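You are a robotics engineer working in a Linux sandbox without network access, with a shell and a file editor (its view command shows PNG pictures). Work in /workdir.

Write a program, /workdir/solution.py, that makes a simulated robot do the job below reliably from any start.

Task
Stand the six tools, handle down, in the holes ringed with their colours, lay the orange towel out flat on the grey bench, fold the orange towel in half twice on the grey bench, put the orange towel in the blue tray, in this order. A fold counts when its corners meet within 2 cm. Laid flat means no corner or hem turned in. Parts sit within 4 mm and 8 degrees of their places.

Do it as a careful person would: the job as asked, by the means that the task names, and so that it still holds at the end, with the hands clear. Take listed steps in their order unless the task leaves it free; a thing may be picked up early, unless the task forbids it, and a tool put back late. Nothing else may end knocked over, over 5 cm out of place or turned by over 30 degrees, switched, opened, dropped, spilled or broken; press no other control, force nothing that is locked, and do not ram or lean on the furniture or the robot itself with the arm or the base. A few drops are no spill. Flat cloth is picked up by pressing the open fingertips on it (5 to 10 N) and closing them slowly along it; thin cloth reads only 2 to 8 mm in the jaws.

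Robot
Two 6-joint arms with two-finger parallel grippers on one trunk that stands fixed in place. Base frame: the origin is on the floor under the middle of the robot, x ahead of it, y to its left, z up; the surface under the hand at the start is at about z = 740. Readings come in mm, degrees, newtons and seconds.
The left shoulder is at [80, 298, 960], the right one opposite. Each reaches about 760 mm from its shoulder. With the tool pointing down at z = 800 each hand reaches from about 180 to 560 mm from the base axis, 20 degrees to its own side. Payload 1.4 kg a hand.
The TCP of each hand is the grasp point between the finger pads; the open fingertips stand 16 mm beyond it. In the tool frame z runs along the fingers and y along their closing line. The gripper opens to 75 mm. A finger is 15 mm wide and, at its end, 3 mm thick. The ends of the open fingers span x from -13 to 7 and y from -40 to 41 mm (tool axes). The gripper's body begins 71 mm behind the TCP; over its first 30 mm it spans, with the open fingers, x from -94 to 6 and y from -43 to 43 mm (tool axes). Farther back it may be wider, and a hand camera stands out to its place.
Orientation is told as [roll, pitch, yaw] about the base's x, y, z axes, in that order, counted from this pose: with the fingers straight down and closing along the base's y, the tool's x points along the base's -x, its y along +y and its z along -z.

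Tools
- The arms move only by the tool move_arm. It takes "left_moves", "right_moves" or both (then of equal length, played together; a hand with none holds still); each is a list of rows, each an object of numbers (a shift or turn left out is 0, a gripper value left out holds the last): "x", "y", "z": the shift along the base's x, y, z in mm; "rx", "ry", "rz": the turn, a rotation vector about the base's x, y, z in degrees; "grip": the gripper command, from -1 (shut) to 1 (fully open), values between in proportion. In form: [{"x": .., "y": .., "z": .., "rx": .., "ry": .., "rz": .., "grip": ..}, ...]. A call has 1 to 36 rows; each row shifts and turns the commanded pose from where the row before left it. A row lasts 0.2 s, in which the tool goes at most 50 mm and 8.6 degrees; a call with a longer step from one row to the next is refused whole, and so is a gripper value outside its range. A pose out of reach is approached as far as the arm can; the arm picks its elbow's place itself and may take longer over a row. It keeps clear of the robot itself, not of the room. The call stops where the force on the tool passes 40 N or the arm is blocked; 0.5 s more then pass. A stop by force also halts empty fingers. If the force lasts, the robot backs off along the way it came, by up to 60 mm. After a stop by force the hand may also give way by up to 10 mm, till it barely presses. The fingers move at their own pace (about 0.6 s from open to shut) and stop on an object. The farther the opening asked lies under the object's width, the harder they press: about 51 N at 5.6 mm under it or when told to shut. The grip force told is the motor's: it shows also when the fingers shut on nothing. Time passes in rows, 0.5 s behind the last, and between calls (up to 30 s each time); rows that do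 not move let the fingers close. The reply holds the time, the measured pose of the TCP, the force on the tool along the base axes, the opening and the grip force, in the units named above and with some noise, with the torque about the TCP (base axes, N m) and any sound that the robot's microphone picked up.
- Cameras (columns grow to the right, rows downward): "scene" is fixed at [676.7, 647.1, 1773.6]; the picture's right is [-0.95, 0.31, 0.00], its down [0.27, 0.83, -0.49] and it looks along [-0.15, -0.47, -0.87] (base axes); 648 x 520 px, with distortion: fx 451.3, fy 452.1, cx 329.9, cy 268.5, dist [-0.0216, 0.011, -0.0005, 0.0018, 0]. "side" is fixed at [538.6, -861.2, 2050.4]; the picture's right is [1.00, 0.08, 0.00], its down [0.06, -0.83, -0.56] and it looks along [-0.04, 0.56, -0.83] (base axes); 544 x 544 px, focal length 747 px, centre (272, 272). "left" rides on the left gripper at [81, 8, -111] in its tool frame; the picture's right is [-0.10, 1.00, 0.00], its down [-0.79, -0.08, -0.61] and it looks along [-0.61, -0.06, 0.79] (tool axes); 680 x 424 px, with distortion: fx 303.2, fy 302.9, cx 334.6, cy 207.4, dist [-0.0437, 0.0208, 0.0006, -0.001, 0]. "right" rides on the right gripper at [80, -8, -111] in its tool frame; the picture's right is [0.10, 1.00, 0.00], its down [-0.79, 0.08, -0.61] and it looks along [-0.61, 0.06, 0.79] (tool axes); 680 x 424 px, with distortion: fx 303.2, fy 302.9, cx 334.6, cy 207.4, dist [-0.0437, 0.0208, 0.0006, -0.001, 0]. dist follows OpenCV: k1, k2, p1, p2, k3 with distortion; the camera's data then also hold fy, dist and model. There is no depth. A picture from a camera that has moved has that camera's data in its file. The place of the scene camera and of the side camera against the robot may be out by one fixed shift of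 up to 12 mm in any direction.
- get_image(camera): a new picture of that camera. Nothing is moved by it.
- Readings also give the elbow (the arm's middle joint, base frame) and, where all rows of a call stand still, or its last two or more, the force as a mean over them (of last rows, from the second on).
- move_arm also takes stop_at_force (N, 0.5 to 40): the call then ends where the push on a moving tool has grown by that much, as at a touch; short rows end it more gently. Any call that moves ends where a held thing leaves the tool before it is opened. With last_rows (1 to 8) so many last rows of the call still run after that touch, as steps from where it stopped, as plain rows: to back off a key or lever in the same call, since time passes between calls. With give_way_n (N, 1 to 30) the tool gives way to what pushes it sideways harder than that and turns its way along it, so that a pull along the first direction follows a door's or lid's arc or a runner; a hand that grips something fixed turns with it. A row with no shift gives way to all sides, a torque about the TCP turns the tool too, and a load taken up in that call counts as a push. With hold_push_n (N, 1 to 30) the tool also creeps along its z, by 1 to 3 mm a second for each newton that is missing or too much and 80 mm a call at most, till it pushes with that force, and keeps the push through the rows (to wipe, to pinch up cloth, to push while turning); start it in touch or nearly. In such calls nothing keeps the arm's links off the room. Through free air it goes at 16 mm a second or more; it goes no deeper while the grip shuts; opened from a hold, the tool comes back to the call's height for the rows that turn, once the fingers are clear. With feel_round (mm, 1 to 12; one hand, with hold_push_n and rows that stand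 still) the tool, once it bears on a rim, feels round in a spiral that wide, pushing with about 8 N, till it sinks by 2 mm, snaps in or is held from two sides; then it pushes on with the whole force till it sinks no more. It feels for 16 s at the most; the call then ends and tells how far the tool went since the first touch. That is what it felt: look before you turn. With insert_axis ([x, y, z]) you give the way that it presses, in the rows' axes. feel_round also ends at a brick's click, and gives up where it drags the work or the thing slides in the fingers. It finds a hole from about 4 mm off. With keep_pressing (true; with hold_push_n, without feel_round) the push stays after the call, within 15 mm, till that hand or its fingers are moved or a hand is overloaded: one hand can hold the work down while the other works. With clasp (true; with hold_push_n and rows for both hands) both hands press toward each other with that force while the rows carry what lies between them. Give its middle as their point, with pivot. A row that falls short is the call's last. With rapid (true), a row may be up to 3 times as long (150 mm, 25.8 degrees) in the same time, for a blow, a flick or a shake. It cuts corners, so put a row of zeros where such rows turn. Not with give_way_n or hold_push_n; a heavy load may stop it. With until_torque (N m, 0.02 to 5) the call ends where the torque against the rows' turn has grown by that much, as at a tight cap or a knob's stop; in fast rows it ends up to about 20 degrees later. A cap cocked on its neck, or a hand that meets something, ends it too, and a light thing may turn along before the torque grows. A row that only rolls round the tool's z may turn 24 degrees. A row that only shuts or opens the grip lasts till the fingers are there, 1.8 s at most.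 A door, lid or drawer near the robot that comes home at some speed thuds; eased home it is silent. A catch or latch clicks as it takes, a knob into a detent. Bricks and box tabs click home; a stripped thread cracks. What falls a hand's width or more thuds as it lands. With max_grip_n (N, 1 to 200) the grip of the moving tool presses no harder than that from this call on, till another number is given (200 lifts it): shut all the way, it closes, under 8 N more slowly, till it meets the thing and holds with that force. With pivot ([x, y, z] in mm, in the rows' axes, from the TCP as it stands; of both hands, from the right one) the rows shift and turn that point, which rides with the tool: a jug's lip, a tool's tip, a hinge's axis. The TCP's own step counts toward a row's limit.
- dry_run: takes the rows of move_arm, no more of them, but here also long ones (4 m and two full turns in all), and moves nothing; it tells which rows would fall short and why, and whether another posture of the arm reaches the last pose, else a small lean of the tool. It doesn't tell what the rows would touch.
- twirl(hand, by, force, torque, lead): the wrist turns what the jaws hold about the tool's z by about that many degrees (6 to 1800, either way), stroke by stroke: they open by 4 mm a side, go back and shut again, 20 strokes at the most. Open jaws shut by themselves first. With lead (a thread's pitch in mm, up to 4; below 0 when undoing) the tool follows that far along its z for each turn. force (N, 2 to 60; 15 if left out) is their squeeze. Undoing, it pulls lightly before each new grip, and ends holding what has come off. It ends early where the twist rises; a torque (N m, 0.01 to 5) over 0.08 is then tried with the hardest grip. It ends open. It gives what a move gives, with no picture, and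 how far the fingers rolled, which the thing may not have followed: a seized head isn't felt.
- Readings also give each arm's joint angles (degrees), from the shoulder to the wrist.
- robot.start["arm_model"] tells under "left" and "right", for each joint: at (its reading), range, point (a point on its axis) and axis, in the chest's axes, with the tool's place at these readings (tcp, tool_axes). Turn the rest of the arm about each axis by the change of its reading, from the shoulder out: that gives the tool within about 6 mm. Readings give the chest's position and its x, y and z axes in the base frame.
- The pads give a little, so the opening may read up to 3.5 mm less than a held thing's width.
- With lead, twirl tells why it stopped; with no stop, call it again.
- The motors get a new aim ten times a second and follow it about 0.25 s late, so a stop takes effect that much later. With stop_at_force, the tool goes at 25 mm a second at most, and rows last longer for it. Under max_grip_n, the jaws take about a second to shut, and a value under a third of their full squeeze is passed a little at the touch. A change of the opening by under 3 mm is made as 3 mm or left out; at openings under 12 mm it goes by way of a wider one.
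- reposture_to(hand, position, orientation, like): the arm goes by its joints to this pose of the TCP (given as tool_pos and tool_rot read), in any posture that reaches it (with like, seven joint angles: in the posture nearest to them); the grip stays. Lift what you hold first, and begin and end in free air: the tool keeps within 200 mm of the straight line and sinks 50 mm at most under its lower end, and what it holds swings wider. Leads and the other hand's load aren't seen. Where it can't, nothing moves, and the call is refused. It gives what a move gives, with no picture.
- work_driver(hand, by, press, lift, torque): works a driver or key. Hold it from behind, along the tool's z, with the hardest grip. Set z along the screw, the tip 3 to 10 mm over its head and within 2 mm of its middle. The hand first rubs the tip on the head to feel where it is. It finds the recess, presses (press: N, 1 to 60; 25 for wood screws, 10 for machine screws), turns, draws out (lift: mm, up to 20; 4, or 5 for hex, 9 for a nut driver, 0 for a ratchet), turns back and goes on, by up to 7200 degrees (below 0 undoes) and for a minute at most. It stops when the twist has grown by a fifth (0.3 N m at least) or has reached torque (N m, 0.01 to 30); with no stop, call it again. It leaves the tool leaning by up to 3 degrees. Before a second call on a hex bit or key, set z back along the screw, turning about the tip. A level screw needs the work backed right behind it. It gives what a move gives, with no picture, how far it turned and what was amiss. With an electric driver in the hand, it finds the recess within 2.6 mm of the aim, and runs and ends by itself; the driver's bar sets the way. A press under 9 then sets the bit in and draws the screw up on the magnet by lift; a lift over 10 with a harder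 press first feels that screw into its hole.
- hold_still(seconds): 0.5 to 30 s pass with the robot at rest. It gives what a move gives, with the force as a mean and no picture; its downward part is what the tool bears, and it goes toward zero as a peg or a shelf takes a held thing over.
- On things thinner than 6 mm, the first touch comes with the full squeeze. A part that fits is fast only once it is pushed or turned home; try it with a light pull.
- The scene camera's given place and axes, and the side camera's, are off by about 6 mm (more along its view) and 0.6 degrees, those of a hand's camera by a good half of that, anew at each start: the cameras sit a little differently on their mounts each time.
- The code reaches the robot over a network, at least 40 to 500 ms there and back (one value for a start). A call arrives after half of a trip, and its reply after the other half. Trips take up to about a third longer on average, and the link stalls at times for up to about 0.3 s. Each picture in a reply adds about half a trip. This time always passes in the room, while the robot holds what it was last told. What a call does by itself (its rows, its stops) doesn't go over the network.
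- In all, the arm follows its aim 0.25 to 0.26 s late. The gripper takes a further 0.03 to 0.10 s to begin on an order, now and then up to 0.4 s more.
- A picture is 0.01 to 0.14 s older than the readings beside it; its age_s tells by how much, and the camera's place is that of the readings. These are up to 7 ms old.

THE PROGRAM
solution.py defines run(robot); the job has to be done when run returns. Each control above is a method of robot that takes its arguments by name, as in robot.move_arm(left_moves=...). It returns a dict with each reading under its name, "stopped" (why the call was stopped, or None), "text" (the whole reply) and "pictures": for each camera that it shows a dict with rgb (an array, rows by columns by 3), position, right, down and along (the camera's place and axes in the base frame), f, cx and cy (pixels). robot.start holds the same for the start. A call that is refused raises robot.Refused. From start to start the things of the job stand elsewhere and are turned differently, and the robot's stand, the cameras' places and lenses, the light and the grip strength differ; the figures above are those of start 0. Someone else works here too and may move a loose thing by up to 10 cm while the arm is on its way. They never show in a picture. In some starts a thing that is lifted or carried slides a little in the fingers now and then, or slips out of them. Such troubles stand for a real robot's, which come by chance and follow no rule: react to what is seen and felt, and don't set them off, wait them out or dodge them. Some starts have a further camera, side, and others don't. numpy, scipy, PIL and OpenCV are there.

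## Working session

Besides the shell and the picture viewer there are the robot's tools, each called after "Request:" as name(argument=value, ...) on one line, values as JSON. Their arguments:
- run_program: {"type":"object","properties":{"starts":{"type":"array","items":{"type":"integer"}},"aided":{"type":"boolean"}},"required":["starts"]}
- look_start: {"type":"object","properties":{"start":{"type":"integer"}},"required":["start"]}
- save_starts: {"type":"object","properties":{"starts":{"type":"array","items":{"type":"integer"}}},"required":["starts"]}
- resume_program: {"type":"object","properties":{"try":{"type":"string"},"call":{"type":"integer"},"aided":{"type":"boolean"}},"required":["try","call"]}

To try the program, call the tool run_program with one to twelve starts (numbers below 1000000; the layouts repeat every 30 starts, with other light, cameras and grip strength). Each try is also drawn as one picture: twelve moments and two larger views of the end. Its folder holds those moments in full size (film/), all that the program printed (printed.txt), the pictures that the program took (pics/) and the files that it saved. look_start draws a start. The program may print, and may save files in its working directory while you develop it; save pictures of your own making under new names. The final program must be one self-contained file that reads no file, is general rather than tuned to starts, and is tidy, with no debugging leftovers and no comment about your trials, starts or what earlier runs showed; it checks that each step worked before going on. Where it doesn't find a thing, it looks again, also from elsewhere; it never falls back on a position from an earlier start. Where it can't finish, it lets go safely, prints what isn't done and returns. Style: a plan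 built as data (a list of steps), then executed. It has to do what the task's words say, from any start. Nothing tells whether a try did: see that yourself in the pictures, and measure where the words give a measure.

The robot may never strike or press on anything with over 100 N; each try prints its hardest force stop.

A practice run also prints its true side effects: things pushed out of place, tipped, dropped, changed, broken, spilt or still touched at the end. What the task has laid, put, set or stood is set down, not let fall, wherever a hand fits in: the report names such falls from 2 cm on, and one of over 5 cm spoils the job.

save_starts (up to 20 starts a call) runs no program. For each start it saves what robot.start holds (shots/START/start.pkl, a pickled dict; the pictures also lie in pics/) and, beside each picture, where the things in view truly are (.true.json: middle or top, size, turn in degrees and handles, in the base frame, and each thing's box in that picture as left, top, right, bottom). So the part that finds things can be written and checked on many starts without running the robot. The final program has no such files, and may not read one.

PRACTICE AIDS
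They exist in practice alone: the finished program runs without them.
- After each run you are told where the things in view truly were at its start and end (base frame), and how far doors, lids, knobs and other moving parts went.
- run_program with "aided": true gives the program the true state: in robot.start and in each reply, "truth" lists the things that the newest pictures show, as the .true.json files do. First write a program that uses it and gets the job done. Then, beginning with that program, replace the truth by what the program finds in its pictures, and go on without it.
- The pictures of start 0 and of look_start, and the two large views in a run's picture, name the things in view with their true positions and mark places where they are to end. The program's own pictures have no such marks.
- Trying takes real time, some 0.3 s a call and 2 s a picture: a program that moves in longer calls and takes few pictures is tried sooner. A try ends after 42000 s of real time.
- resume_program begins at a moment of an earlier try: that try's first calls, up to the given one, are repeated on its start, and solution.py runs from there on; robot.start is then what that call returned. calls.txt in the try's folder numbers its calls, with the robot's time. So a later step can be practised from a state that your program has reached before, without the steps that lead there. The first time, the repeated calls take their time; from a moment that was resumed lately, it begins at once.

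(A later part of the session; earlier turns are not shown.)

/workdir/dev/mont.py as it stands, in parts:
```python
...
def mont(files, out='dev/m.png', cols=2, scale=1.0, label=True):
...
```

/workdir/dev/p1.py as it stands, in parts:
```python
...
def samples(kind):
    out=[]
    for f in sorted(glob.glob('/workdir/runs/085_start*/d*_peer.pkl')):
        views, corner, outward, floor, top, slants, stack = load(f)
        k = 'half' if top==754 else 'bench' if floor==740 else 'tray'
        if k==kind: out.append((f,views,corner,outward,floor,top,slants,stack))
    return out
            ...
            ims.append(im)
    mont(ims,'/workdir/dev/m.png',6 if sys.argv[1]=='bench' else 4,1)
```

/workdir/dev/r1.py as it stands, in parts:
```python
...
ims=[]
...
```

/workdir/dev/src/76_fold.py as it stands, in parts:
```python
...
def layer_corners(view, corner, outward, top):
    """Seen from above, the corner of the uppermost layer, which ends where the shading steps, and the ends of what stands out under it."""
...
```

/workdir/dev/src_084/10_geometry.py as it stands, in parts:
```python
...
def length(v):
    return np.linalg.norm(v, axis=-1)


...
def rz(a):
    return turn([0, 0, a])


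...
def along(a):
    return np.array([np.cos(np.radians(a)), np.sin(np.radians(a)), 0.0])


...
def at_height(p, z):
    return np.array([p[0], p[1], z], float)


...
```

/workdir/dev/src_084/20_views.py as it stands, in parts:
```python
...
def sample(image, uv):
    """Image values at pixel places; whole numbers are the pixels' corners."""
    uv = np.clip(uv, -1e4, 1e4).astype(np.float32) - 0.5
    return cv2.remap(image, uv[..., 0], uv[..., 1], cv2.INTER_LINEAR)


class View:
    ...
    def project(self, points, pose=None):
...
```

```bash
cd /workdir; cat > dev/p7.py <<'E'
from p1 import *
S=samples('bench')+samples('tray'); ims=[]
for f,views,corner,outward,floor,top,slants,stack in S:
    view=views[0]; pts=layer_corners(view,corner,outward,top); q=(stack-stack[0])@rz(outward+45)
    s=np.arange(-60,15,0.5); P=at_height(pts[2],top)+s[None,:,None]*along(outward+45)+s[:,None,None]*along(outward-45)
    sh=sample(np.log(view.rgb[...,:2].astype(np.float32).sum(2)+10),view.project(P))
    fine,coarse=(np.dstack(np.gradient(cv2.GaussianBlur(sh,(0,0),k),0.5)) for k in (1.6,5.6))
    st=length(fine-coarse); m=sample(view.towel.astype(np.float32),view.project(P))>0.5
    im=cv2.cvtColor(np.clip(st/np.median(st[m])*28,0,255).astype(np.uint8),cv2.COLOR_GRAY2BGR); im[~m]//=3
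    im=cv2.resize(im,None,fx=1.5,fy=1.5)
    def px(d): return int((d[0]+60)*3),int((d[1]+60)*3)
    d=at_height(pts[0]-pts[2],0); cv2.circle(im,px((d@along(outward+45),d@along(outward-45))),4,(255,0,0),2)
    o=q[(q[:,0]-q[:,1]).argmax()]
    for k,c in ((0,(0,0,255)),(2,(0,255,255))): e=q[k]-o; cv2.circle(im,px((e[0],-e[1])),3,c,-1)
    cv2.putText(im,f.split('start')[1][:8],(3,222),0,.42,(0,255,0)); ims.append(im)
mont(ims,'/workdir/dev/m.png',8,1)
E
cd dev; python3 p7.py
```

```text
(no output)
```

View /workdir/dev/m.png

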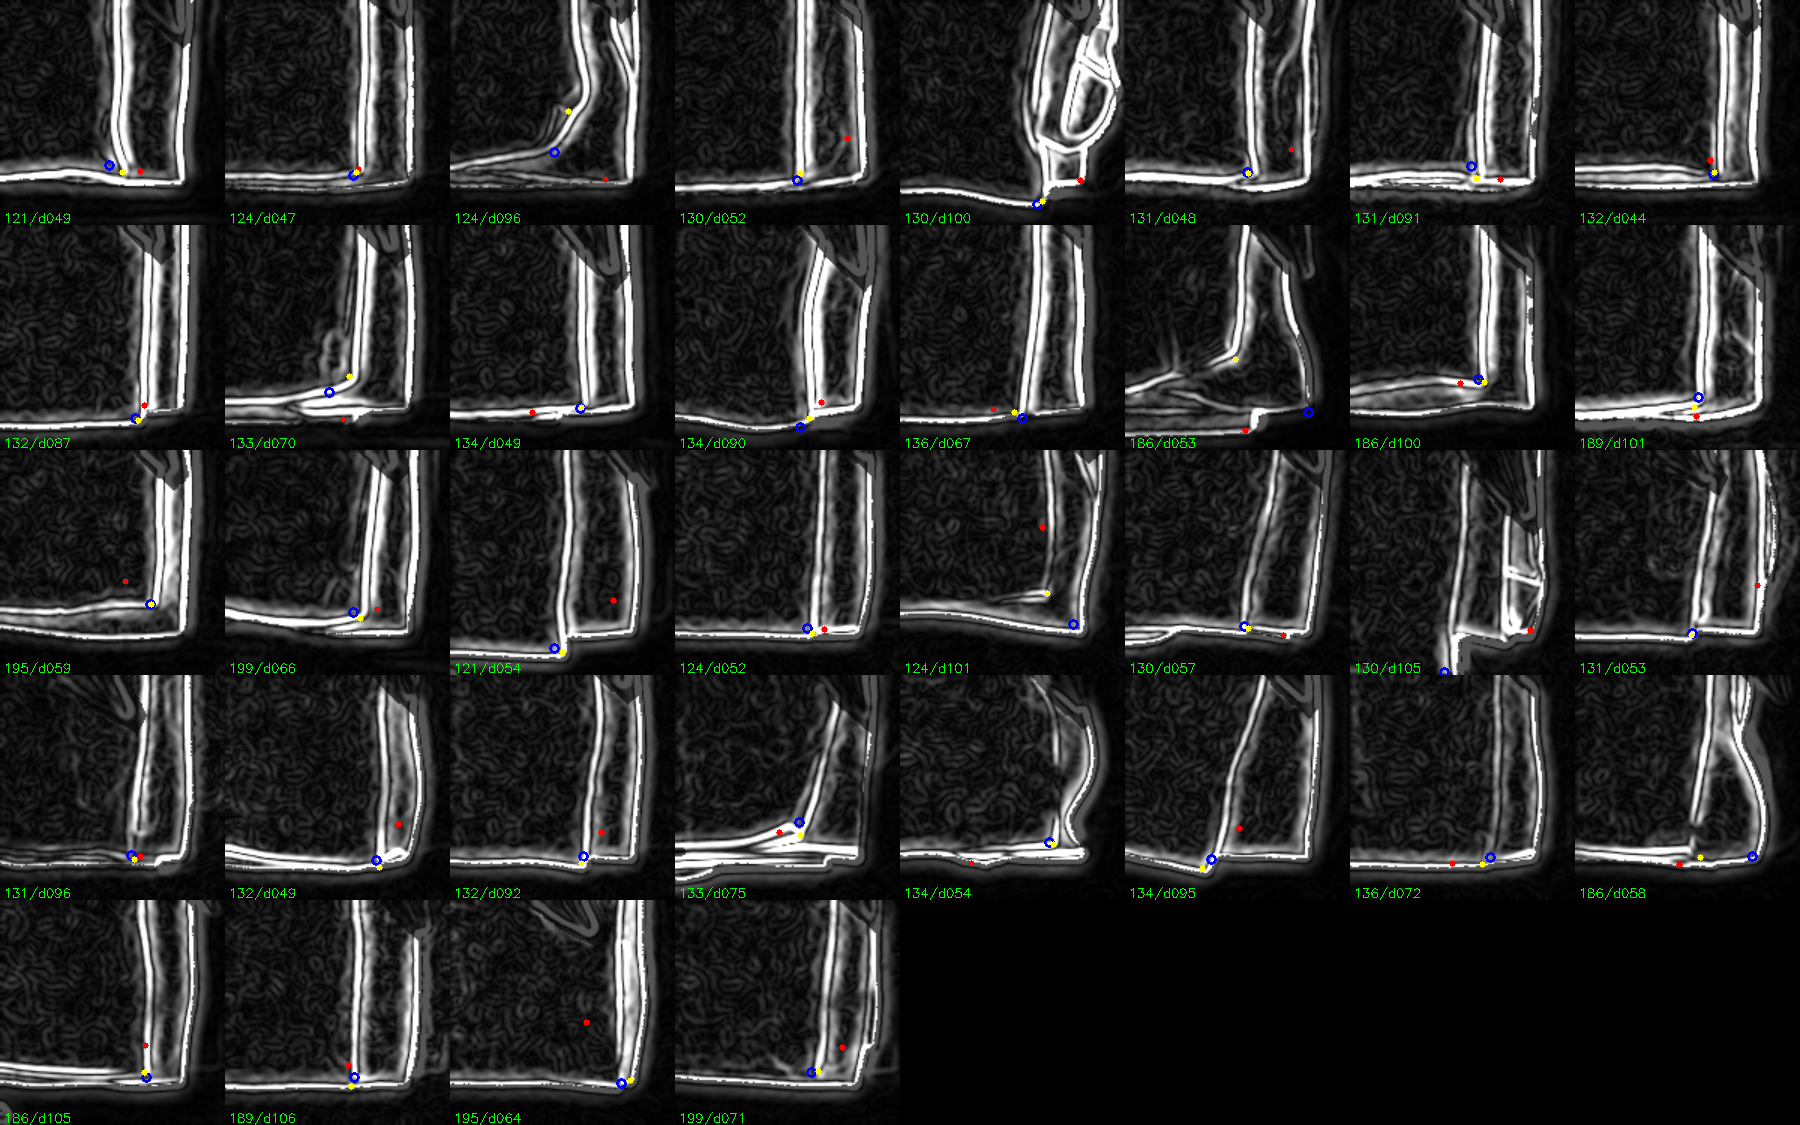

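```bash
cd /workdir/dev; cp -r src src_085; wc -l src/*; cat src/40_arms* src/60_tools*
```

```text
   157 src/10_geometry.py
   120 src/20_views.py
   206 src/30_board.py
   269 src/40_arms.py
   304 src/50_survey.py
   379 src/60_tools.py
   125 src/65_reach.py
   257 src/68_finding.py
   167 src/70_cloth.py
   103 src/72_tray.py
   218 src/74_flatten.py
   303 src/76_fold.py
    88 src/90_plan.py
  2696 total


# ---------------------------------------------------------------- arms

FULL_OPENING = 75.0
FINGERTIPS = np.array([[5.8, -39.0, 13.5], [5.8, 39.0, 13.5]])
# How far the command must lead each joint before it moves, upward and downward in angle.
FRICTION = np.array([[0.3, 1.5, 0.85, 1.3, 1.1, 0.85], [-0.3, -1.45, -1.35, -1.3, -1.1, -0.85]])
GEAR_PLAY = np.array([0.25, 0.0, 0.0, 0.0, 0.1, 0.1])
STIFFNESS = np.array([80.0, 80.0, 80.0, 10.0, 10.0, 10.0])  # N m for one radian
JOINT_RANGE = np.array([[-170, -80, 19, -87, -87, -117], [170, 115, 172, 87, 87, 117]])
WRIST_LEAD = np.array([0.0, 0.0, 0.0, 0.6, 0.6, 0.6])  # rows by which the slow wrist is led
# Spread of an arm's errors: six joint offsets, the camera's shift and turn, the wrist's sag.
ARM_ERROR_SPREAD = np.array([1.0, 1.0, 1.2, 2.0, 2.0, 2.0, 3.5, 3.5, 3.5, 0.35, 0.35, 0.35, 0.4])

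# Cuts through a finger: tool z, the x of its slanting edge, its thickness.
FINGER_CUTS = ((16, -7, 3), (-10, -29, 9), (-32, -49, 15), (-42, -65, 19), (-55, -95, 24), (-70, -97, 27))


def box_corners(low, high):
    return np.array([[x, y, z] for x in (low[0], high[0]) for y in (low[1], high[1]) for z in (low[2], high[2])], float)


def gripper_parts(opening):
    """Convex parts of the hand, each by its corners in the tool's frame."""
    parts = [box_corners((-94, -43, -101), (6, 43, -71)), box_corners((-80, -35, -200), (-8, 35, -101)), box_corners((72, -20, -134), (96, 20, -109))]
    for side in (-1, 1):
        cuts = [[(x, side * (opening / 2 + y), z) for x in (7, edge) for y in (0, thickness)] for z, edge, thickness in FINGER_CUTS]
        parts += [np.array(a + b, float) for a, b in zip(cuts, cuts[1:])]
    return parts


@lru_cache(maxsize=None)
def gripper_points(opening, count=5):
    """Points all over the hand, in the tool's frame."""
    pairs = [(a, b) for part in gripper_parts(opening) for k, a in enumerate(part) for b in part[k + 1:]]
    return np.unique(np.round([a + s * (b - a) for a, b in pairs for s in np.linspace(0, 1, count)]), axis=0)


def body_of(side, pose, opening):
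    """Centres and radii of balls that cover the hand and its arm."""
    q = inverse(side, *pose)
    (shoulder, elbow, pitch, wrist), _ = arm_chain(side, q)
    crook = elbow + rz(q[0]) @ ry(q[1] + q[2]) @ [-60, 0, 0]
    motor = wrist + rz(q[0]) @ ry(q[1:4].sum()) @ [-66, 0, 0]
    links = [(shoulder + elbow) / 2, elbow, *np.linspace(crook, pitch, 5), wrist, motor]
    hand = pose[0] + gripper_points(5 * round(opening / 5), 3) @ pose[1].T
    return np.vstack([links, hand]), np.append([35, 45, 40, 36, 36, 38, 50, 42, 46], np.zeros(len(hand)))


class Arm:
    """One arm: what it reads, what it was told, and its calibration."""

    def __init__(self, name, start):
        self.name, self.side = name, SIDES[name]
        self.errors = np.zeros(len(ARM_ERROR_SPREAD))
        self.q, self.way = None, np.zeros(6)
        self.read(start)
        self.aim = self.q.copy()
        p, R = forward(self.side, self.q)
        C, axes = camera_pose(start['pictures'][name])
        self.given_mount = R.T @ (C - p), R.T @ axes

    def read(self, reply):
        R = Rotation.from_euler('xyz', reply[self.name + '_tool_rot'], degrees=True).as_matrix() @ hand_axes(0)
        self.note(inverse(self.side, np.array(reply[self.name + '_tool_pos']), R))
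        self.width, self.posture = reply[self.name + '_gripper_width'], list(reply[self.name + '_joint angles'])
        self.force = np.array(reply.get(self.name + '_mean force', reply[self.name + '_ft_force']))

    def read_picture(self, picture):
        C, axes = camera_pose(picture)
        R = axes @ self.given_mount[1].T
        self.note(inverse(self.side, C - R @ self.given_mount[0], R))

    def note(self, q):
        if self.q is not None:
            self.way = np.clip(self.way + (q - self.q) / np.maximum(GEAR_PLAY, 0.2), -1, 1)
        self.q = q

    def true_joints(self, q, way=0.0, errors=None):
        errors = self.errors if errors is None else errors
        reach = UPPER_ARM * np.sin(np.radians(q[1])) + FOREARM * np.sin(np.radians(q[1] + q[2] - ELBOW_BEND))
        sag = np.array([0, 0.0013 * (reach - 300), 0, (0.9 + errors[12]) * np.sin(np.radians(q[1:4].sum())), 0, 0])
        return q + errors[:6] + sag - GEAR_PLAY * way

    def joints_for(self, pose):
        q = inverse(self.side, *pose)
        return 2 * q - self.true_joints(q)

    def slack(self, pose):
        q = self.joints_for(pose)
        return slack(q) if q[2] > ELBOW_BEND + 3 else q[2] - 24 - length(forward(self.side, self.true_joints(q))[0] - pose[0]) / 3

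    @property
    def pose(self):
        return forward(self.side, self.true_joints(self.q, self.way))

    def mount(self, errors=None):
        return nudged(self.given_mount, (self.errors if errors is None else errors)[6:12])

    def camera(self, pose=None, errors=None):
        (p, R), (C, axes) = pose or self.pose, self.mount(errors)
        return p + R @ C, R @ axes

    def tool_for(self, camera):
        C, axes = self.mount()
        R = camera[1] @ axes.T
        return camera[0] - R @ C, R

    def hide_gripper(self, view):
        """Marks the fingers and the gripper's body as not to be read in this hand's picture."""
        half = self.width / 2
        parts = [[(x, y, z) for x, z in ((9, -69), (-90, -69), (9, -90)) for y in (-60, 60)]]
        for s in (-1, 1):
            parts.append([(x, s * (half + y), z) for x, z, thick in ((8, 17, 4), (-5, 17, 4), (8, -8, 7), (-22, -8, 7)) for y in (-0.5, thick)])
            parts.append([(x, s * (half + y), z) for x, z, thick in ((8, -8, 7), (-22, -8, 7), (9, -50, 19), (9, -70, 21), (-72, -70, 21))
                          for y in (-0.5, thick)])
        for part in parts:
            hull = cv2.convexHull(np.round(view.project(part, self.mount())).astype(np.int32))
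            cv2.fillConvexPoly(view.free, hull, 0)
        view.free = cv2.erode(view.free, np.ones((3, 3)))

    def lean_for(self, q, force):
        """How far the command must lie beyond the joints for the tool to push with this force."""
        return np.degrees(np.degrees(jacobian(self.side, q)[:3].T @ force / 1000) / STIFFNESS)

    def aims(self, track):
        """Commands, one for each row, that take the joints along a track in spite of their friction."""
        where, lead, out = self.q.copy(), np.clip(self.aim - self.q, FRICTION[1], FRICTION[0]), []
        for k, q in enumerate(track):
            step = q - where
            moves = abs(step) > 0.12
            lead = np.where(moves, np.where(step > 0, FRICTION[0], FRICTION[1]), lead)
            where = np.where(moves, q, where)
            out.append(where + lead + WRIST_LEAD * (track[min(k + 1, len(track) - 1)] - q))
        return out


def pose_between(a, b, share):
    return a[0] + share * (b[0] - a[0]), turn(share * turn_of(b[1] @ a[1].T)) @ a[1]


class Rig:
    """Both arms and all cameras."""

    def __init__(self, robot):
        self.robot = robot
        self.arms = {name: Arm(name, robot.start) for name in SIDES}
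        self.left, self.right = self.arms['left'], self.arms['right']
        self.fixed = {name: camera_pose(p) for name, p in robot.start['pictures'].items() if name not in SIDES}
        self.stopped = None

    def other(self, arm):
        return self.right if arm is self.left else self.left

    def look(self, name):
        picture = self.robot.get_image(camera=name)['pictures'][name]
        if name in self.fixed:
            return View(name, picture, self.fixed[name])
        arm = self.arms[name]
        arm.read_picture(picture)
        view = View(name, picture, arm.camera())
        view.joints = arm.q, arm.way
        arm.hide_gripper(view)
        return view

    def play(self, aims, grips=None, rest=0, **options):
        """Sends joint commands, a list for each arm, as rows; grips lists an opening (mm) or None for each of them.

        Commands that the robot finds out of reach are left out."""
        grips, count = grips or {}, len(next(iter(aims.values())))
        aims = {arm: np.clip(track, *JOINT_RANGE) for arm, track in aims.items()}
        rows, owners = {arm: [] for arm in aims}, []
        last = {arm: forward(arm.side, arm.aim) for arm in aims}
        for k in range(count):
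            poses = {arm: forward(arm.side, aims[arm][k]) for arm in aims}
            steps = {arm: np.append(poses[arm][0] - last[arm][0], turn_of(poses[arm][1] @ last[arm][1].T)) for arm in aims}
            parts = 1 + int(max(max(length(s[:3]) / 49, length(s[3:]) / 8.5) for s in steps.values()) / (3 if options.get('rapid') else 1))
            for arm in aims:
                row = dict(zip(('x', 'y', 'z', 'rx', 'ry', 'rz'), (steps[arm] / parts).tolist()))
                if arm in grips and grips[arm][k] is not None:
                    row['grip'] = float(np.clip(2 * grips[arm][k] / FULL_OPENING - 1, -1, 1))
                rows[arm] += [row] * parts
            last, owners = poses, owners + [k] * parts
        for first in range(0, len(owners) + rest, 36):
            try:
                reply = self.robot.move_arm(**{arm.name + '_moves': (rows[arm] + [{}] * rest)[first:first + 36] for arm in aims}, **options)
            except self.robot.Refused as refusal:
                raise Failure('a move was refused: %s' % refusal)
            self.take(reply)
            short = [int(number) for key in reply if 'out of reach' in key for number in re.findall(r'\d+', str(reply[key]))[:1]]
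            if self.stopped or short:
                break
        stopped = self.stopped
        for arm in aims:
            arm.aim = np.clip(arm.q, *JOINT_RANGE) if stopped or short else aims[arm][-1]
            if short and not stopped or arm.posture[3] < ELBOW_BEND:
                self.restate(arm)
        self.stopped = stopped
        if short and not stopped:
            k = owners[min(first + min(short), len(owners)) - 1] + 2
            if k < count:
                return self.play({arm: aims[arm][k:] for arm in aims}, {arm: grips[arm][k:] for arm in grips}, rest, **options)
        return not self.stopped

    def take(self, reply):
        self.stopped = reply['stopped']
        for arm in self.arms.values():
            arm.read(reply)

    def restate(self, arm):
        """Rows only tell changes; this gives an arm's command anew as a whole, with the elbow bent the usual way."""
        p, R = forward(arm.side, arm.aim)
        angles = Rotation.from_matrix(R @ hand_axes(0).T).as_euler('xyz', degrees=True)
        like = np.array(arm.posture)
        like[[1, 3, 4]] = arm.aim[1:4]
        try:
            self.take(self.robot.reposture_to(hand=arm.name, position=p.tolist(), orientation=angles.tolist(), like=like.tolist()))
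        except self.robot.Refused as refusal:
            print('The %s arm keeps its command: %s' % (arm.name, refusal))
            LOG('TROUBLE refused', refusal)

    def tracks(self, paths, speed, straight=True):
        """Joint tracks, row by row, through the waypoints of each arm; all arms pass their waypoints together, with no speed given one in each row."""
        poses = {arm: [arm.pose, *path] for arm, path in paths.items()}
        joints = {arm: np.array([arm.joints_for(pose) for pose in poses[arm]]) for arm in paths}
        rows = np.max([[1 + int(max(length(b[0] - a[0]) / (0.2 * speed), length(turn_of(b[1] @ a[1].T)) / 6.5, abs(step).max() / 7)) if speed else 1
                        for a, b, step in zip(poses[arm], poses[arm][1:], np.diff(joints[arm], axis=0))] for arm in paths], axis=0)
        legs = [(k, (row + 1) / count) for k, count in enumerate(rows) for row in range(count)]
        return {arm: [arm.joints_for(pose_between(poses[arm][k], poses[arm][k + 1], s)) if straight else q[k] + s * (q[k + 1] - q[k]) for k, s in legs]
                for arm, q in joints.items()}

    def move(self, paths, speed=160.0, straight=True, openings=None, rest=1, push=None):
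        """Moves the arms through their waypoints, setting the openings at the outset and pushing as told all along."""
        aims, options = {}, {} if speed else {'rapid': True}
        for arm, track in self.tracks(paths, speed, straight).items():
            aims[arm] = [a + (0 if push is None else arm.lean_for(q, push)) for a, q in zip(arm.aims(track), track)]
        grips = {arm: [opening] * len(aims[arm]) for arm, opening in (openings or {}).items()}
        return self.play(aims, grips, rest, **options)

    def grip(self, arms, openings, rest=0, **options):
        """Takes the fingers through a list of openings, one for each row, with the arms at rest."""
        return self.play({arm: [arm.aim] * len(openings) for arm in arms}, {arm: openings for arm in arms}, rest, **options)

    def settle(self, goals, tolerance=1.5, point=np.zeros(3), weights=(1, 1, 1), tries=5, swing=True):
        """Works the joints free of their friction until a point of each tool is at its goal; tells the largest miss."""
        for attempt in range(tries + 1):
            aims, worst = {}, 0.0
            for arm, goal in goals.items():
                p, R = arm.pose
                miss = np.append((goal[0] + goal[1] @ point - p - R @ point) * weights, turn_of(goal[1] @ R.T))
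                worst = max(worst, length(miss[:3]))
                if length(miss[:3]) < tolerance and length(miss[3:]) < 1.5 + tolerance / 2:
                    continue
                J = jacobian(arm.side, arm.q)
                J[:3] = (J[:3] + np.radians(np.cross(J[3:].T, R @ point)).T) * np.array(weights)[:, None]
                free, scale = np.array([swing] + [True] * 5), np.array([1, 1, 1, 0.6, 0.6, 0.6])
                for _ in range(2):
                    A = J * scale[:, None] * free
                    step = np.linalg.solve(A.T @ A + np.diag([0.6, 0.6, 0.6, 0.05, 0.05, 0.02]), A.T @ (miss * scale))
                    free = abs(step) > [0.12, 0.15, 0.15, 0.05, 0.05, 0.3]
                lead = arm.aim - arm.q
                needed = np.where(step > 0, FRICTION[0], FRICTION[1]) * 0.9
                needed = np.where(lead / needed > 0.75, lead, needed)
                aims[arm] = [arm.q + np.where(free, step + needed, 0.6 * lead)]
            if not aims or attempt == tries:
                break
            self.play(aims, rest=2)
        return worst


# ---------------------------------------------------------------- standing the tools
# A handle is given as (end, axis): the middle of its free end, and the direction from there to the head.

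GRASP_LEAN, GRASP_OPENING, LET_GO_OPENING = 22.0, 34.0, 26.0
# A handle that meets the near rim slides in as the wrist yields, one on the far rim jams: so aim a little short.
< truncated lines 292-369 >
...   return (end, axis) if scores[k] > 0.45 and share > 0.55 and above_bench else None


def find_fixtures(scene):
    """Looks for the stand and the board anew; returns the views."""
    rig, board, stand = scene.rig, scene.board, scene.stand
    withdraw(rig)
    views = [rig.look(name) for name in rig.fixed]
    found = set()
    for fixture, shift, swerve in ((stand, 0, 20), (board, 0, -20), (stand, -90, 40), (stand, 90, -30)):
        if fixture not in found:
            view = look_at(rig, rig.left, fixture.to_base(fixture.middle + [0, shift, 0]), 360, swerve)
            if view:
                views.append(view)
                if stand.anchor(view, [level_pose(*search_stand(view, stand.rings))]):
                    found.add(stand)
                if board.anchor(view, [stand.pose, level_pose(*search_board(view)[:2])]):
                    found.add(board)
    if stand not in found:
        raise Failure('the stand is not in view')
    return views


def likely_places(scene, colour, views):
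    """Middles and headings at which a tool may lie: in its notch, where the views show its colour, and where further views do."""
    end, axis = handle_in(scene.board.pose, scene.board.in_notch(colour))
    yield end + HANDLE_LENGTH / 2 * axis, heading(axis)
    plan, marks = Plan((120, -200), (860, 560), 4.0), [[(s, 0, 0) for s in np.linspace(-48, 48, 13)]]
    for further in ((), ((350, 50), (600, 50), (350, 430), (600, 430))):
        views = views + [view for xy in further for view in [look_at(scene.rig, scene.rig.left, at_height(xy, BENCH), 400)] if view]
        layers = {z: standing_out(plan, views, [colour], z, 1.0) for z in (7, 19, 31, 43)}
        for _ in range(3):
            (_, xy, yaw), z = max(((best_match(plan, [layer], marks, range(0, 180, 8)), z) for z, layer in layers.items()), key=lambda b: b[0][0])
            yield at_height(xy, BENCH + z), yaw
            for layer in layers.values():
                layer[length(plan.xy - xy) < 40] = 0


def find_tool(scene, colour, views):
    """Finds a tool that is not where it was, by looking at the likely places from close by."""
    rig, board = scene.rig, scene.board
    board.lying.pop(colour, None)
    for middle, yaw in likely_places(scene, colour, views):
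        close = [view for swerve in (-40, 40) for view in [look_at(rig, rig.left, middle, 270, swerve)] if view]
        handle = len(close) == 2 and lying_handle(close, colour, middle, yaw)
        if handle:
            board.lying[colour] = handle_in(undo(board.pose), handle)
            return
    raise Failure('it is nowhere to be seen')


def plan_grasp(scene, colour, handle, stations):
    """The hand's pose that takes this handle with most room and reach, with the camera toward the handle's end; or None."""
    end, axis = handle
    level = along(heading(axis))
    points = np.vstack([gripper_points(GRASP_OPENING), gripper_points(2 * HANDLE_RADIUS)])
    best = (-4.0, None)
    for roll in (0, -8, 8, -16, 16, -24, 24, -34, 34):
        tilt = swing_onto(level, axis) @ turn(roll * level)
        R = tilt @ hand_axes(heading(axis), -GRASP_LEAN)
        for station in stations:
            for height in (4, 7, 10, 12):
                pose = end + station * axis + height * tilt @ UP, R
                reach = min(scene.rig.left.slack(raised(pose, up)) for up in (0, 60))
                if reach > 2:
                    room = scene.clearance(pose[0] + points @ R.T, but=colour)
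                    merit = min(room, 3.5) + 0.2 * min(reach, 10) - 0.03 * abs(roll) - 0.3 * height + 0.06 * (station - stations[0])
                    best = max(best, (merit, pose, room, reach, roll, station, height), key=lambda b: b[0])
    LOG('  grasp', best[0], *best[2:])
    return best[1]


def holds_tool(arm):
    return 7 < arm.width < 16


def take_tool(scene, colour):
    """Picks up a lying tool; returns its handle in the hand's frame."""
    rig, board, arm = scene.rig, scene.board, scene.rig.left
    end, axis = handle = handle_in(board.pose, board.lying[colour])
    grasp = (plan_grasp(scene, colour, handle, (50, 56, 62, 68))
             or plan_grasp(scene, colour, (end + HANDLE_LENGTH * axis, -axis), (48, 54, 60)))
    if grasp is None:
        raise Failure('the hand cannot get at it')
    held = handle_in(undo(grasp), handle)
    hover = raised(grasp, 55)
    above = at_height(hover[0], max(hover[0][2] + 40, min(arm.pose[0][2], BENCH + 170))), hover[1]
    rig.move({arm: [above], rig.right: [rest_pose(rig.right)]}, straight=False, openings={arm: GRASP_OPENING}, rest=0)
    rig.move({arm: [hover]}, rest=3)
    view = rig.look('left')
    if abs(board.lying[colour][0] - board.in_notch(colour)[0]).max() < 8:
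        handle = handle_in(board.anchor(view) or board.pose, board.lying[colour])
    seen, share = fit_handle([view], colour, handle, rz(heading(axis)), np.array([8, 3, 0.5, 0.3, 0.3, 2.0]))
    score = handle_scores([view], colour, seen[0][None], seen[1][None])[0]
    LOG('  lying', seen[0] - handle[0], seen[1] * 57.3, share, score)
    if share < 0.5 or score < 0.25:
        raise Failure('it has moved')
    R = swing_onto(axis, seen[1]) @ grasp[1]
    grasp = seen[0] - R @ held[0], R
    rig.move({arm: [raised(grasp, 25)]}, speed=90, rest=2)
    rig.settle({arm: raised(grasp, 25)}, 2.0, weights=(1, 1, 0.4))
    rig.move({arm: [grasp]}, speed=50, rest=2)
    LOG('  settled', rig.settle({arm: grasp}, 1.3), arm.pose[0] - grasp[0])
    rig.grip([arm], [24, 16, 0], rest=2)
    end, axis = handle_in(undo(arm.pose), seen)
    del board.lying[colour]
    rig.move({arm: [raised(grasp, 25)]}, speed=60, rest=0)
    if not holds_tool(arm):
        raise Failure('it is not in the fingers')
    return end * [1, 0, 1], unit(axis * [1, 0, 1])


def lay_tool_back(scene, colour, held):
    """Lays the held tool into its notch and lets go."""
    rig, board, arm = scene.rig, scene.board, scene.rig.left
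    end, axis = handle_in(board.pose, board.in_notch(colour))
    R = hand_axes(heading(axis) + (180 if held[1][0] > 0 else 0), -GRASP_LEAN)
    R = swing_onto(R @ held[1], axis) @ R
    R = max((turn(roll * axis) @ R for roll in (0, -12, 12, -24, 24)), key=lambda R: min(arm.slack((end - R @ held[0], R)), 8))
    goal = end + 2 * UP - R @ held[0], R
    rig.move({arm: [raised(arm.pose, max(BENCH + 150 - arm.pose[0][2], 0)), raised(goal, 110)]}, straight=False, rest=0)
    for height in (25, 0):
        rig.move({arm: [raised(goal, height)]}, speed=70, rest=2)
        rig.settle({arm: raised(goal, height)}, 2.0, tries=2)
    rig.grip([arm], [18, GRASP_OPENING], rest=2)
    rig.move({arm: [raised(goal, 70)]})
    board.lying[colour] = board.in_notch(colour)


def watching_pose(scene, colour):
    """Where the right hand sees a hole from the side, past the tools that stand."""
    stand, arm = scene.stand, scene.rig.right
    target, R = stand.to_base(stand.hole(colour) + 20 * UP), hand_axes(stand.yaw + 58, 50)
    poses = [(target - distance * R @ unit([-0.43, 0, 0.9]) - R @ arm.mount()[0], R) for distance in range(300, 520, 20)]
    return next((pose for pose in poses if arm.slack(pose) > 5), rest_pose(arm))


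def upright_pose(held, end):
    """The hand's pose, in the stand's frame, that holds the tool upright with its handle's end at this place."""
    R = hand_axes(0, 90 - GRASP_LEAN)
    R = swing_onto(R @ held[1], UP) @ R
    return end - R @ held[0], R


def measure_held(scene, colour, held):
    """Looks at the held tool with both hands; returns its handle in the hand's frame, and the stand's frame if the left hand saw it."""
    rig, stand, arm = scene.rig, scene.stand, scene.rig.left
    views = [rig.look('right'), rig.look('left')]
    if not holds_tool(arm):
        raise Failure('it has slipped out of the fingers')
    DUMP('held', ([copy.deepcopy(v) for v in views], stand, held, colour, arm))
    aside = stand.anchor(views[0])
    if aside is None:
        raise Failure('the stand has moved')
    frame = stand.anchor(views[1])
    views[0].pose = chain(frame or aside, chain(undo(aside), views[0].pose))
    parts = [arm.pose[0] + part @ arm.pose[1].T for part in gripper_parts(arm.width + 2)]
    ring = stand.to_base([stand.hole(colour) + (RING_RADIUS + 1) * along(a) for a in range(0, 360, 30)])
    views[0].hide(parts + [ring])
    views[1].hide([np.vstack(parts[3:6] + parts[8:11]), ring])
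    slips = np.array([(angle, slide) for angle in range(-30, 31, 2) for slide in range(-30, 31, 2)])
    ends, axes = np.array([handle_in((arm.pose[0], arm.pose[1] @ ry(a)), (held[0] + s * held[1], held[1])) for a, s in slips]).transpose(1, 0, 2)
    scores = handle_scores(views, colour, ends, axes) - 0.002 * abs(slips).sum(1)
    k = scores.argmax()
    seen, share = fit_handle(views, colour, (ends[k], axes[k]), arm.pose[1], np.array([3, 1.5, 3, 1.5, 4, 1.5]))
    found = handle_in(undo(arm.pose), seen)
    over = handle_in(undo(frame or aside), seen)
    LOG('  measured', scores[k], share, found[0], found[1] * 57.3, 'over hole', over[0] - stand.hole(colour), over[1] * 57.3, frame is None)
    if scores[k] < 0.25:
        raise Failure('it does not sit in the fingers as it should')
    return found, frame


def aim_at_hole(scene, colour, held):
    """Looks and corrects until the handle's end is just over its hole."""
    rig, stand, arm = scene.rig, scene.stand, scene.rig.left
    aim = stand.hole(colour) + HOLE_AIM
    for attempt in range(7):
        held, seen = measure_held(scene, colour, held)
        frame = seen or stand.pose
        end, axis = handle_in(undo(frame), handle_in(arm.pose, held))
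        miss = end - aim
        near = length(axis[:2]) < 0.04 and miss[2] < 12
        if seen and near and abs(miss[0]) < 1.8 + 0.1 * attempt and abs(miss[1]) < 1.0 + 0.1 * attempt:
            break
        goal = chain(frame, upright_pose(held, aim + 6 * UP))
        fine = near and length(miss[:2]) < 5
        if not fine:
            rig.move({arm: [raised(goal, max(miss[2] - 14, 0)), goal]}, speed=50, rest=2)
        rig.settle({arm: goal}, 0.7 if fine else 1.0, held[0], (1, 1, 0.4), swing=not fine)
    return held, frame


def lower_into_hole(scene, colour, held, frame):
    """Lowers the handle to the bottom of the hole, as far as the hand has room; tells whether it went in."""
    rig, arm = scene.rig, scene.rig.left
    aim, above = scene.stand.hole(colour) + HOLE_AIM, arm.pose

    def miss():
        return handle_in(undo(frame), handle_in(arm.pose, held))[0] - aim

    def pose_at(ahead, depth):
        return above[0] + frame[1] @ [ahead - first[0], 0, -depth - first[2]], above[1]

    first = miss()
    for ahead, depth in ((0, 8), (-3, 9), (0, 13)):
        rig.move({arm: [pose_at(ahead, depth)]}, speed=25, rest=2)
        LOG('  down', depth, miss(), arm.force)
        if miss()[2] < -5.5:
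            break
    else:
        rig.move({arm: [raised(above, 3)]}, speed=40, rest=2)
        return False
    points = gripper_points(LET_GO_OPENING) @ above[1].T
    deepest = next((d for d in np.arange(HOLE_DEPTH - 1, 18, -1) if scene.clearance(pose_at(0, d)[0] + points) > 2.5), 18)
    for depth in (17, deepest):
        rig.move({arm: [pose_at(0.4, depth)]}, speed=25, rest=2)
    LOG('  down', depth, miss(), arm.force)
    return miss()[2] < -12


def put_in_hole(scene, colour, held):
    """Turns the held tool upright, sets it down in its hole, and backs away."""
    rig, stand, arm = scene.rig, scene.stand, scene.rig.left
    hole, watch = stand.hole(colour), watching_pose(scene, colour)
    rig.move({arm: [raised(arm.pose, max(BENCH + 115 - arm.pose[0][2], 0))] + [stand.placed(upright_pose(held, hole + way)) for way in ([-65, 0, 50], 25 * UP)],
              rig.right: [rig.right.pose, pose_between(rig.right.pose, watch, 0.6), watch]}, speed=120, rest=3)
    for _ in range(4):
        held, frame = aim_at_hole(scene, colour, held)
        if lower_into_hole(scene, colour, held, frame):
            break
    else:
        raise Failure('it does not go into its hole')
    rig.grip([arm], [17, LET_GO_OPENING], rest=2)
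    (p, R), back = arm.pose, -along(stand.yaw)
    rig.move({arm: [(p + 35 * back + 16 * UP, R), (p + 70 * back + 70 * UP, R)]}, speed=70, rest=1)


def stands_in_hole(scene, colour, view):
    frame = scene.stand.anchor(view)
    if frame is None:
        return False
    end, axis = handle_in(frame, scene.stand.in_hole(colour))
    axes = unit(axis + [(x, y, 0) for x in (-0.03, 0, 0.03) for y in (-0.03, 0, 0.03)])
    score = handle_scores([view], colour, np.tile(end, (len(axes), 1)), axes, HOLE_DEPTH + 4).max()
    LOG('  STANDS', colour, score, [(o['tilt'], o['foot_top_z'][0]) for n, o in _STATE['truth'].items() if n.startswith(colour + ' ') and 'tray' not in n])
    return score > 0.5


def stand_tool(scene, colour, trouble=None):
    """Stands one tool in its hole, looking for things anew whenever they are not as expected."""
    rig, arm = scene.rig, scene.rig.left
    held = None
    for attempt in range(6):
        try:
            if trouble:
                views = find_fixtures(scene)
                if held and not holds_tool(arm):
                    held = None
                if held and attempt >= 3:
                    held = lay_tool_back(scene, colour, held)
                if not held:
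                    rig.move({arm: [rest_pose(arm)], rig.right: [watching_pose(scene, colour)]}, straight=False, openings={arm: FULL_OPENING}, rest=3)
                    if stands_in_hole(scene, colour, rig.look('right')):
                        break
                    rig.move({rig.right: [rest_pose(rig.right)]}, straight=False)
                    find_tool(scene, colour, views)
            held = held or take_tool(scene, colour)
            if held[1][0] > 0:
                held = lay_tool_back(scene, colour, held)
                held = take_tool(scene, colour)
            put_in_hole(scene, colour, held)
            held = None
            if stands_in_hole(scene, colour, rig.look('right')):
                break
            raise Failure('it does not stand in its hole')
        except TROUBLES as failure:
            trouble = failure
            LOG('TROUBLE', colour, failure, '' if isinstance(failure, Failure) else traceback.format_exc())
    else:
        if held and holds_tool(arm):
            lay_tool_back(scene, colour, held)
        raise trouble
    scene.stand.filled.add(colour)


def check_tools(scene):
    """Looks whether all tools still stand, and sees to those that do not seem to."""
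    rig, stand = scene.rig, scene.stand
    middle = min(COLOURS, key=lambda colour: abs(stand.hole(colour)[1]))
    travel(scene, {rig.left: rest_pose(rig.left), rig.right: watching_pose(scene, middle)})
    view = rig.look('right')
    for colour in [colour for colour in COLOURS if not stands_in_hole(scene, colour, view)]:
        stand.filled.discard(colour)
        stand_tool(scene, colour, Failure('it does not stand any more'))
```

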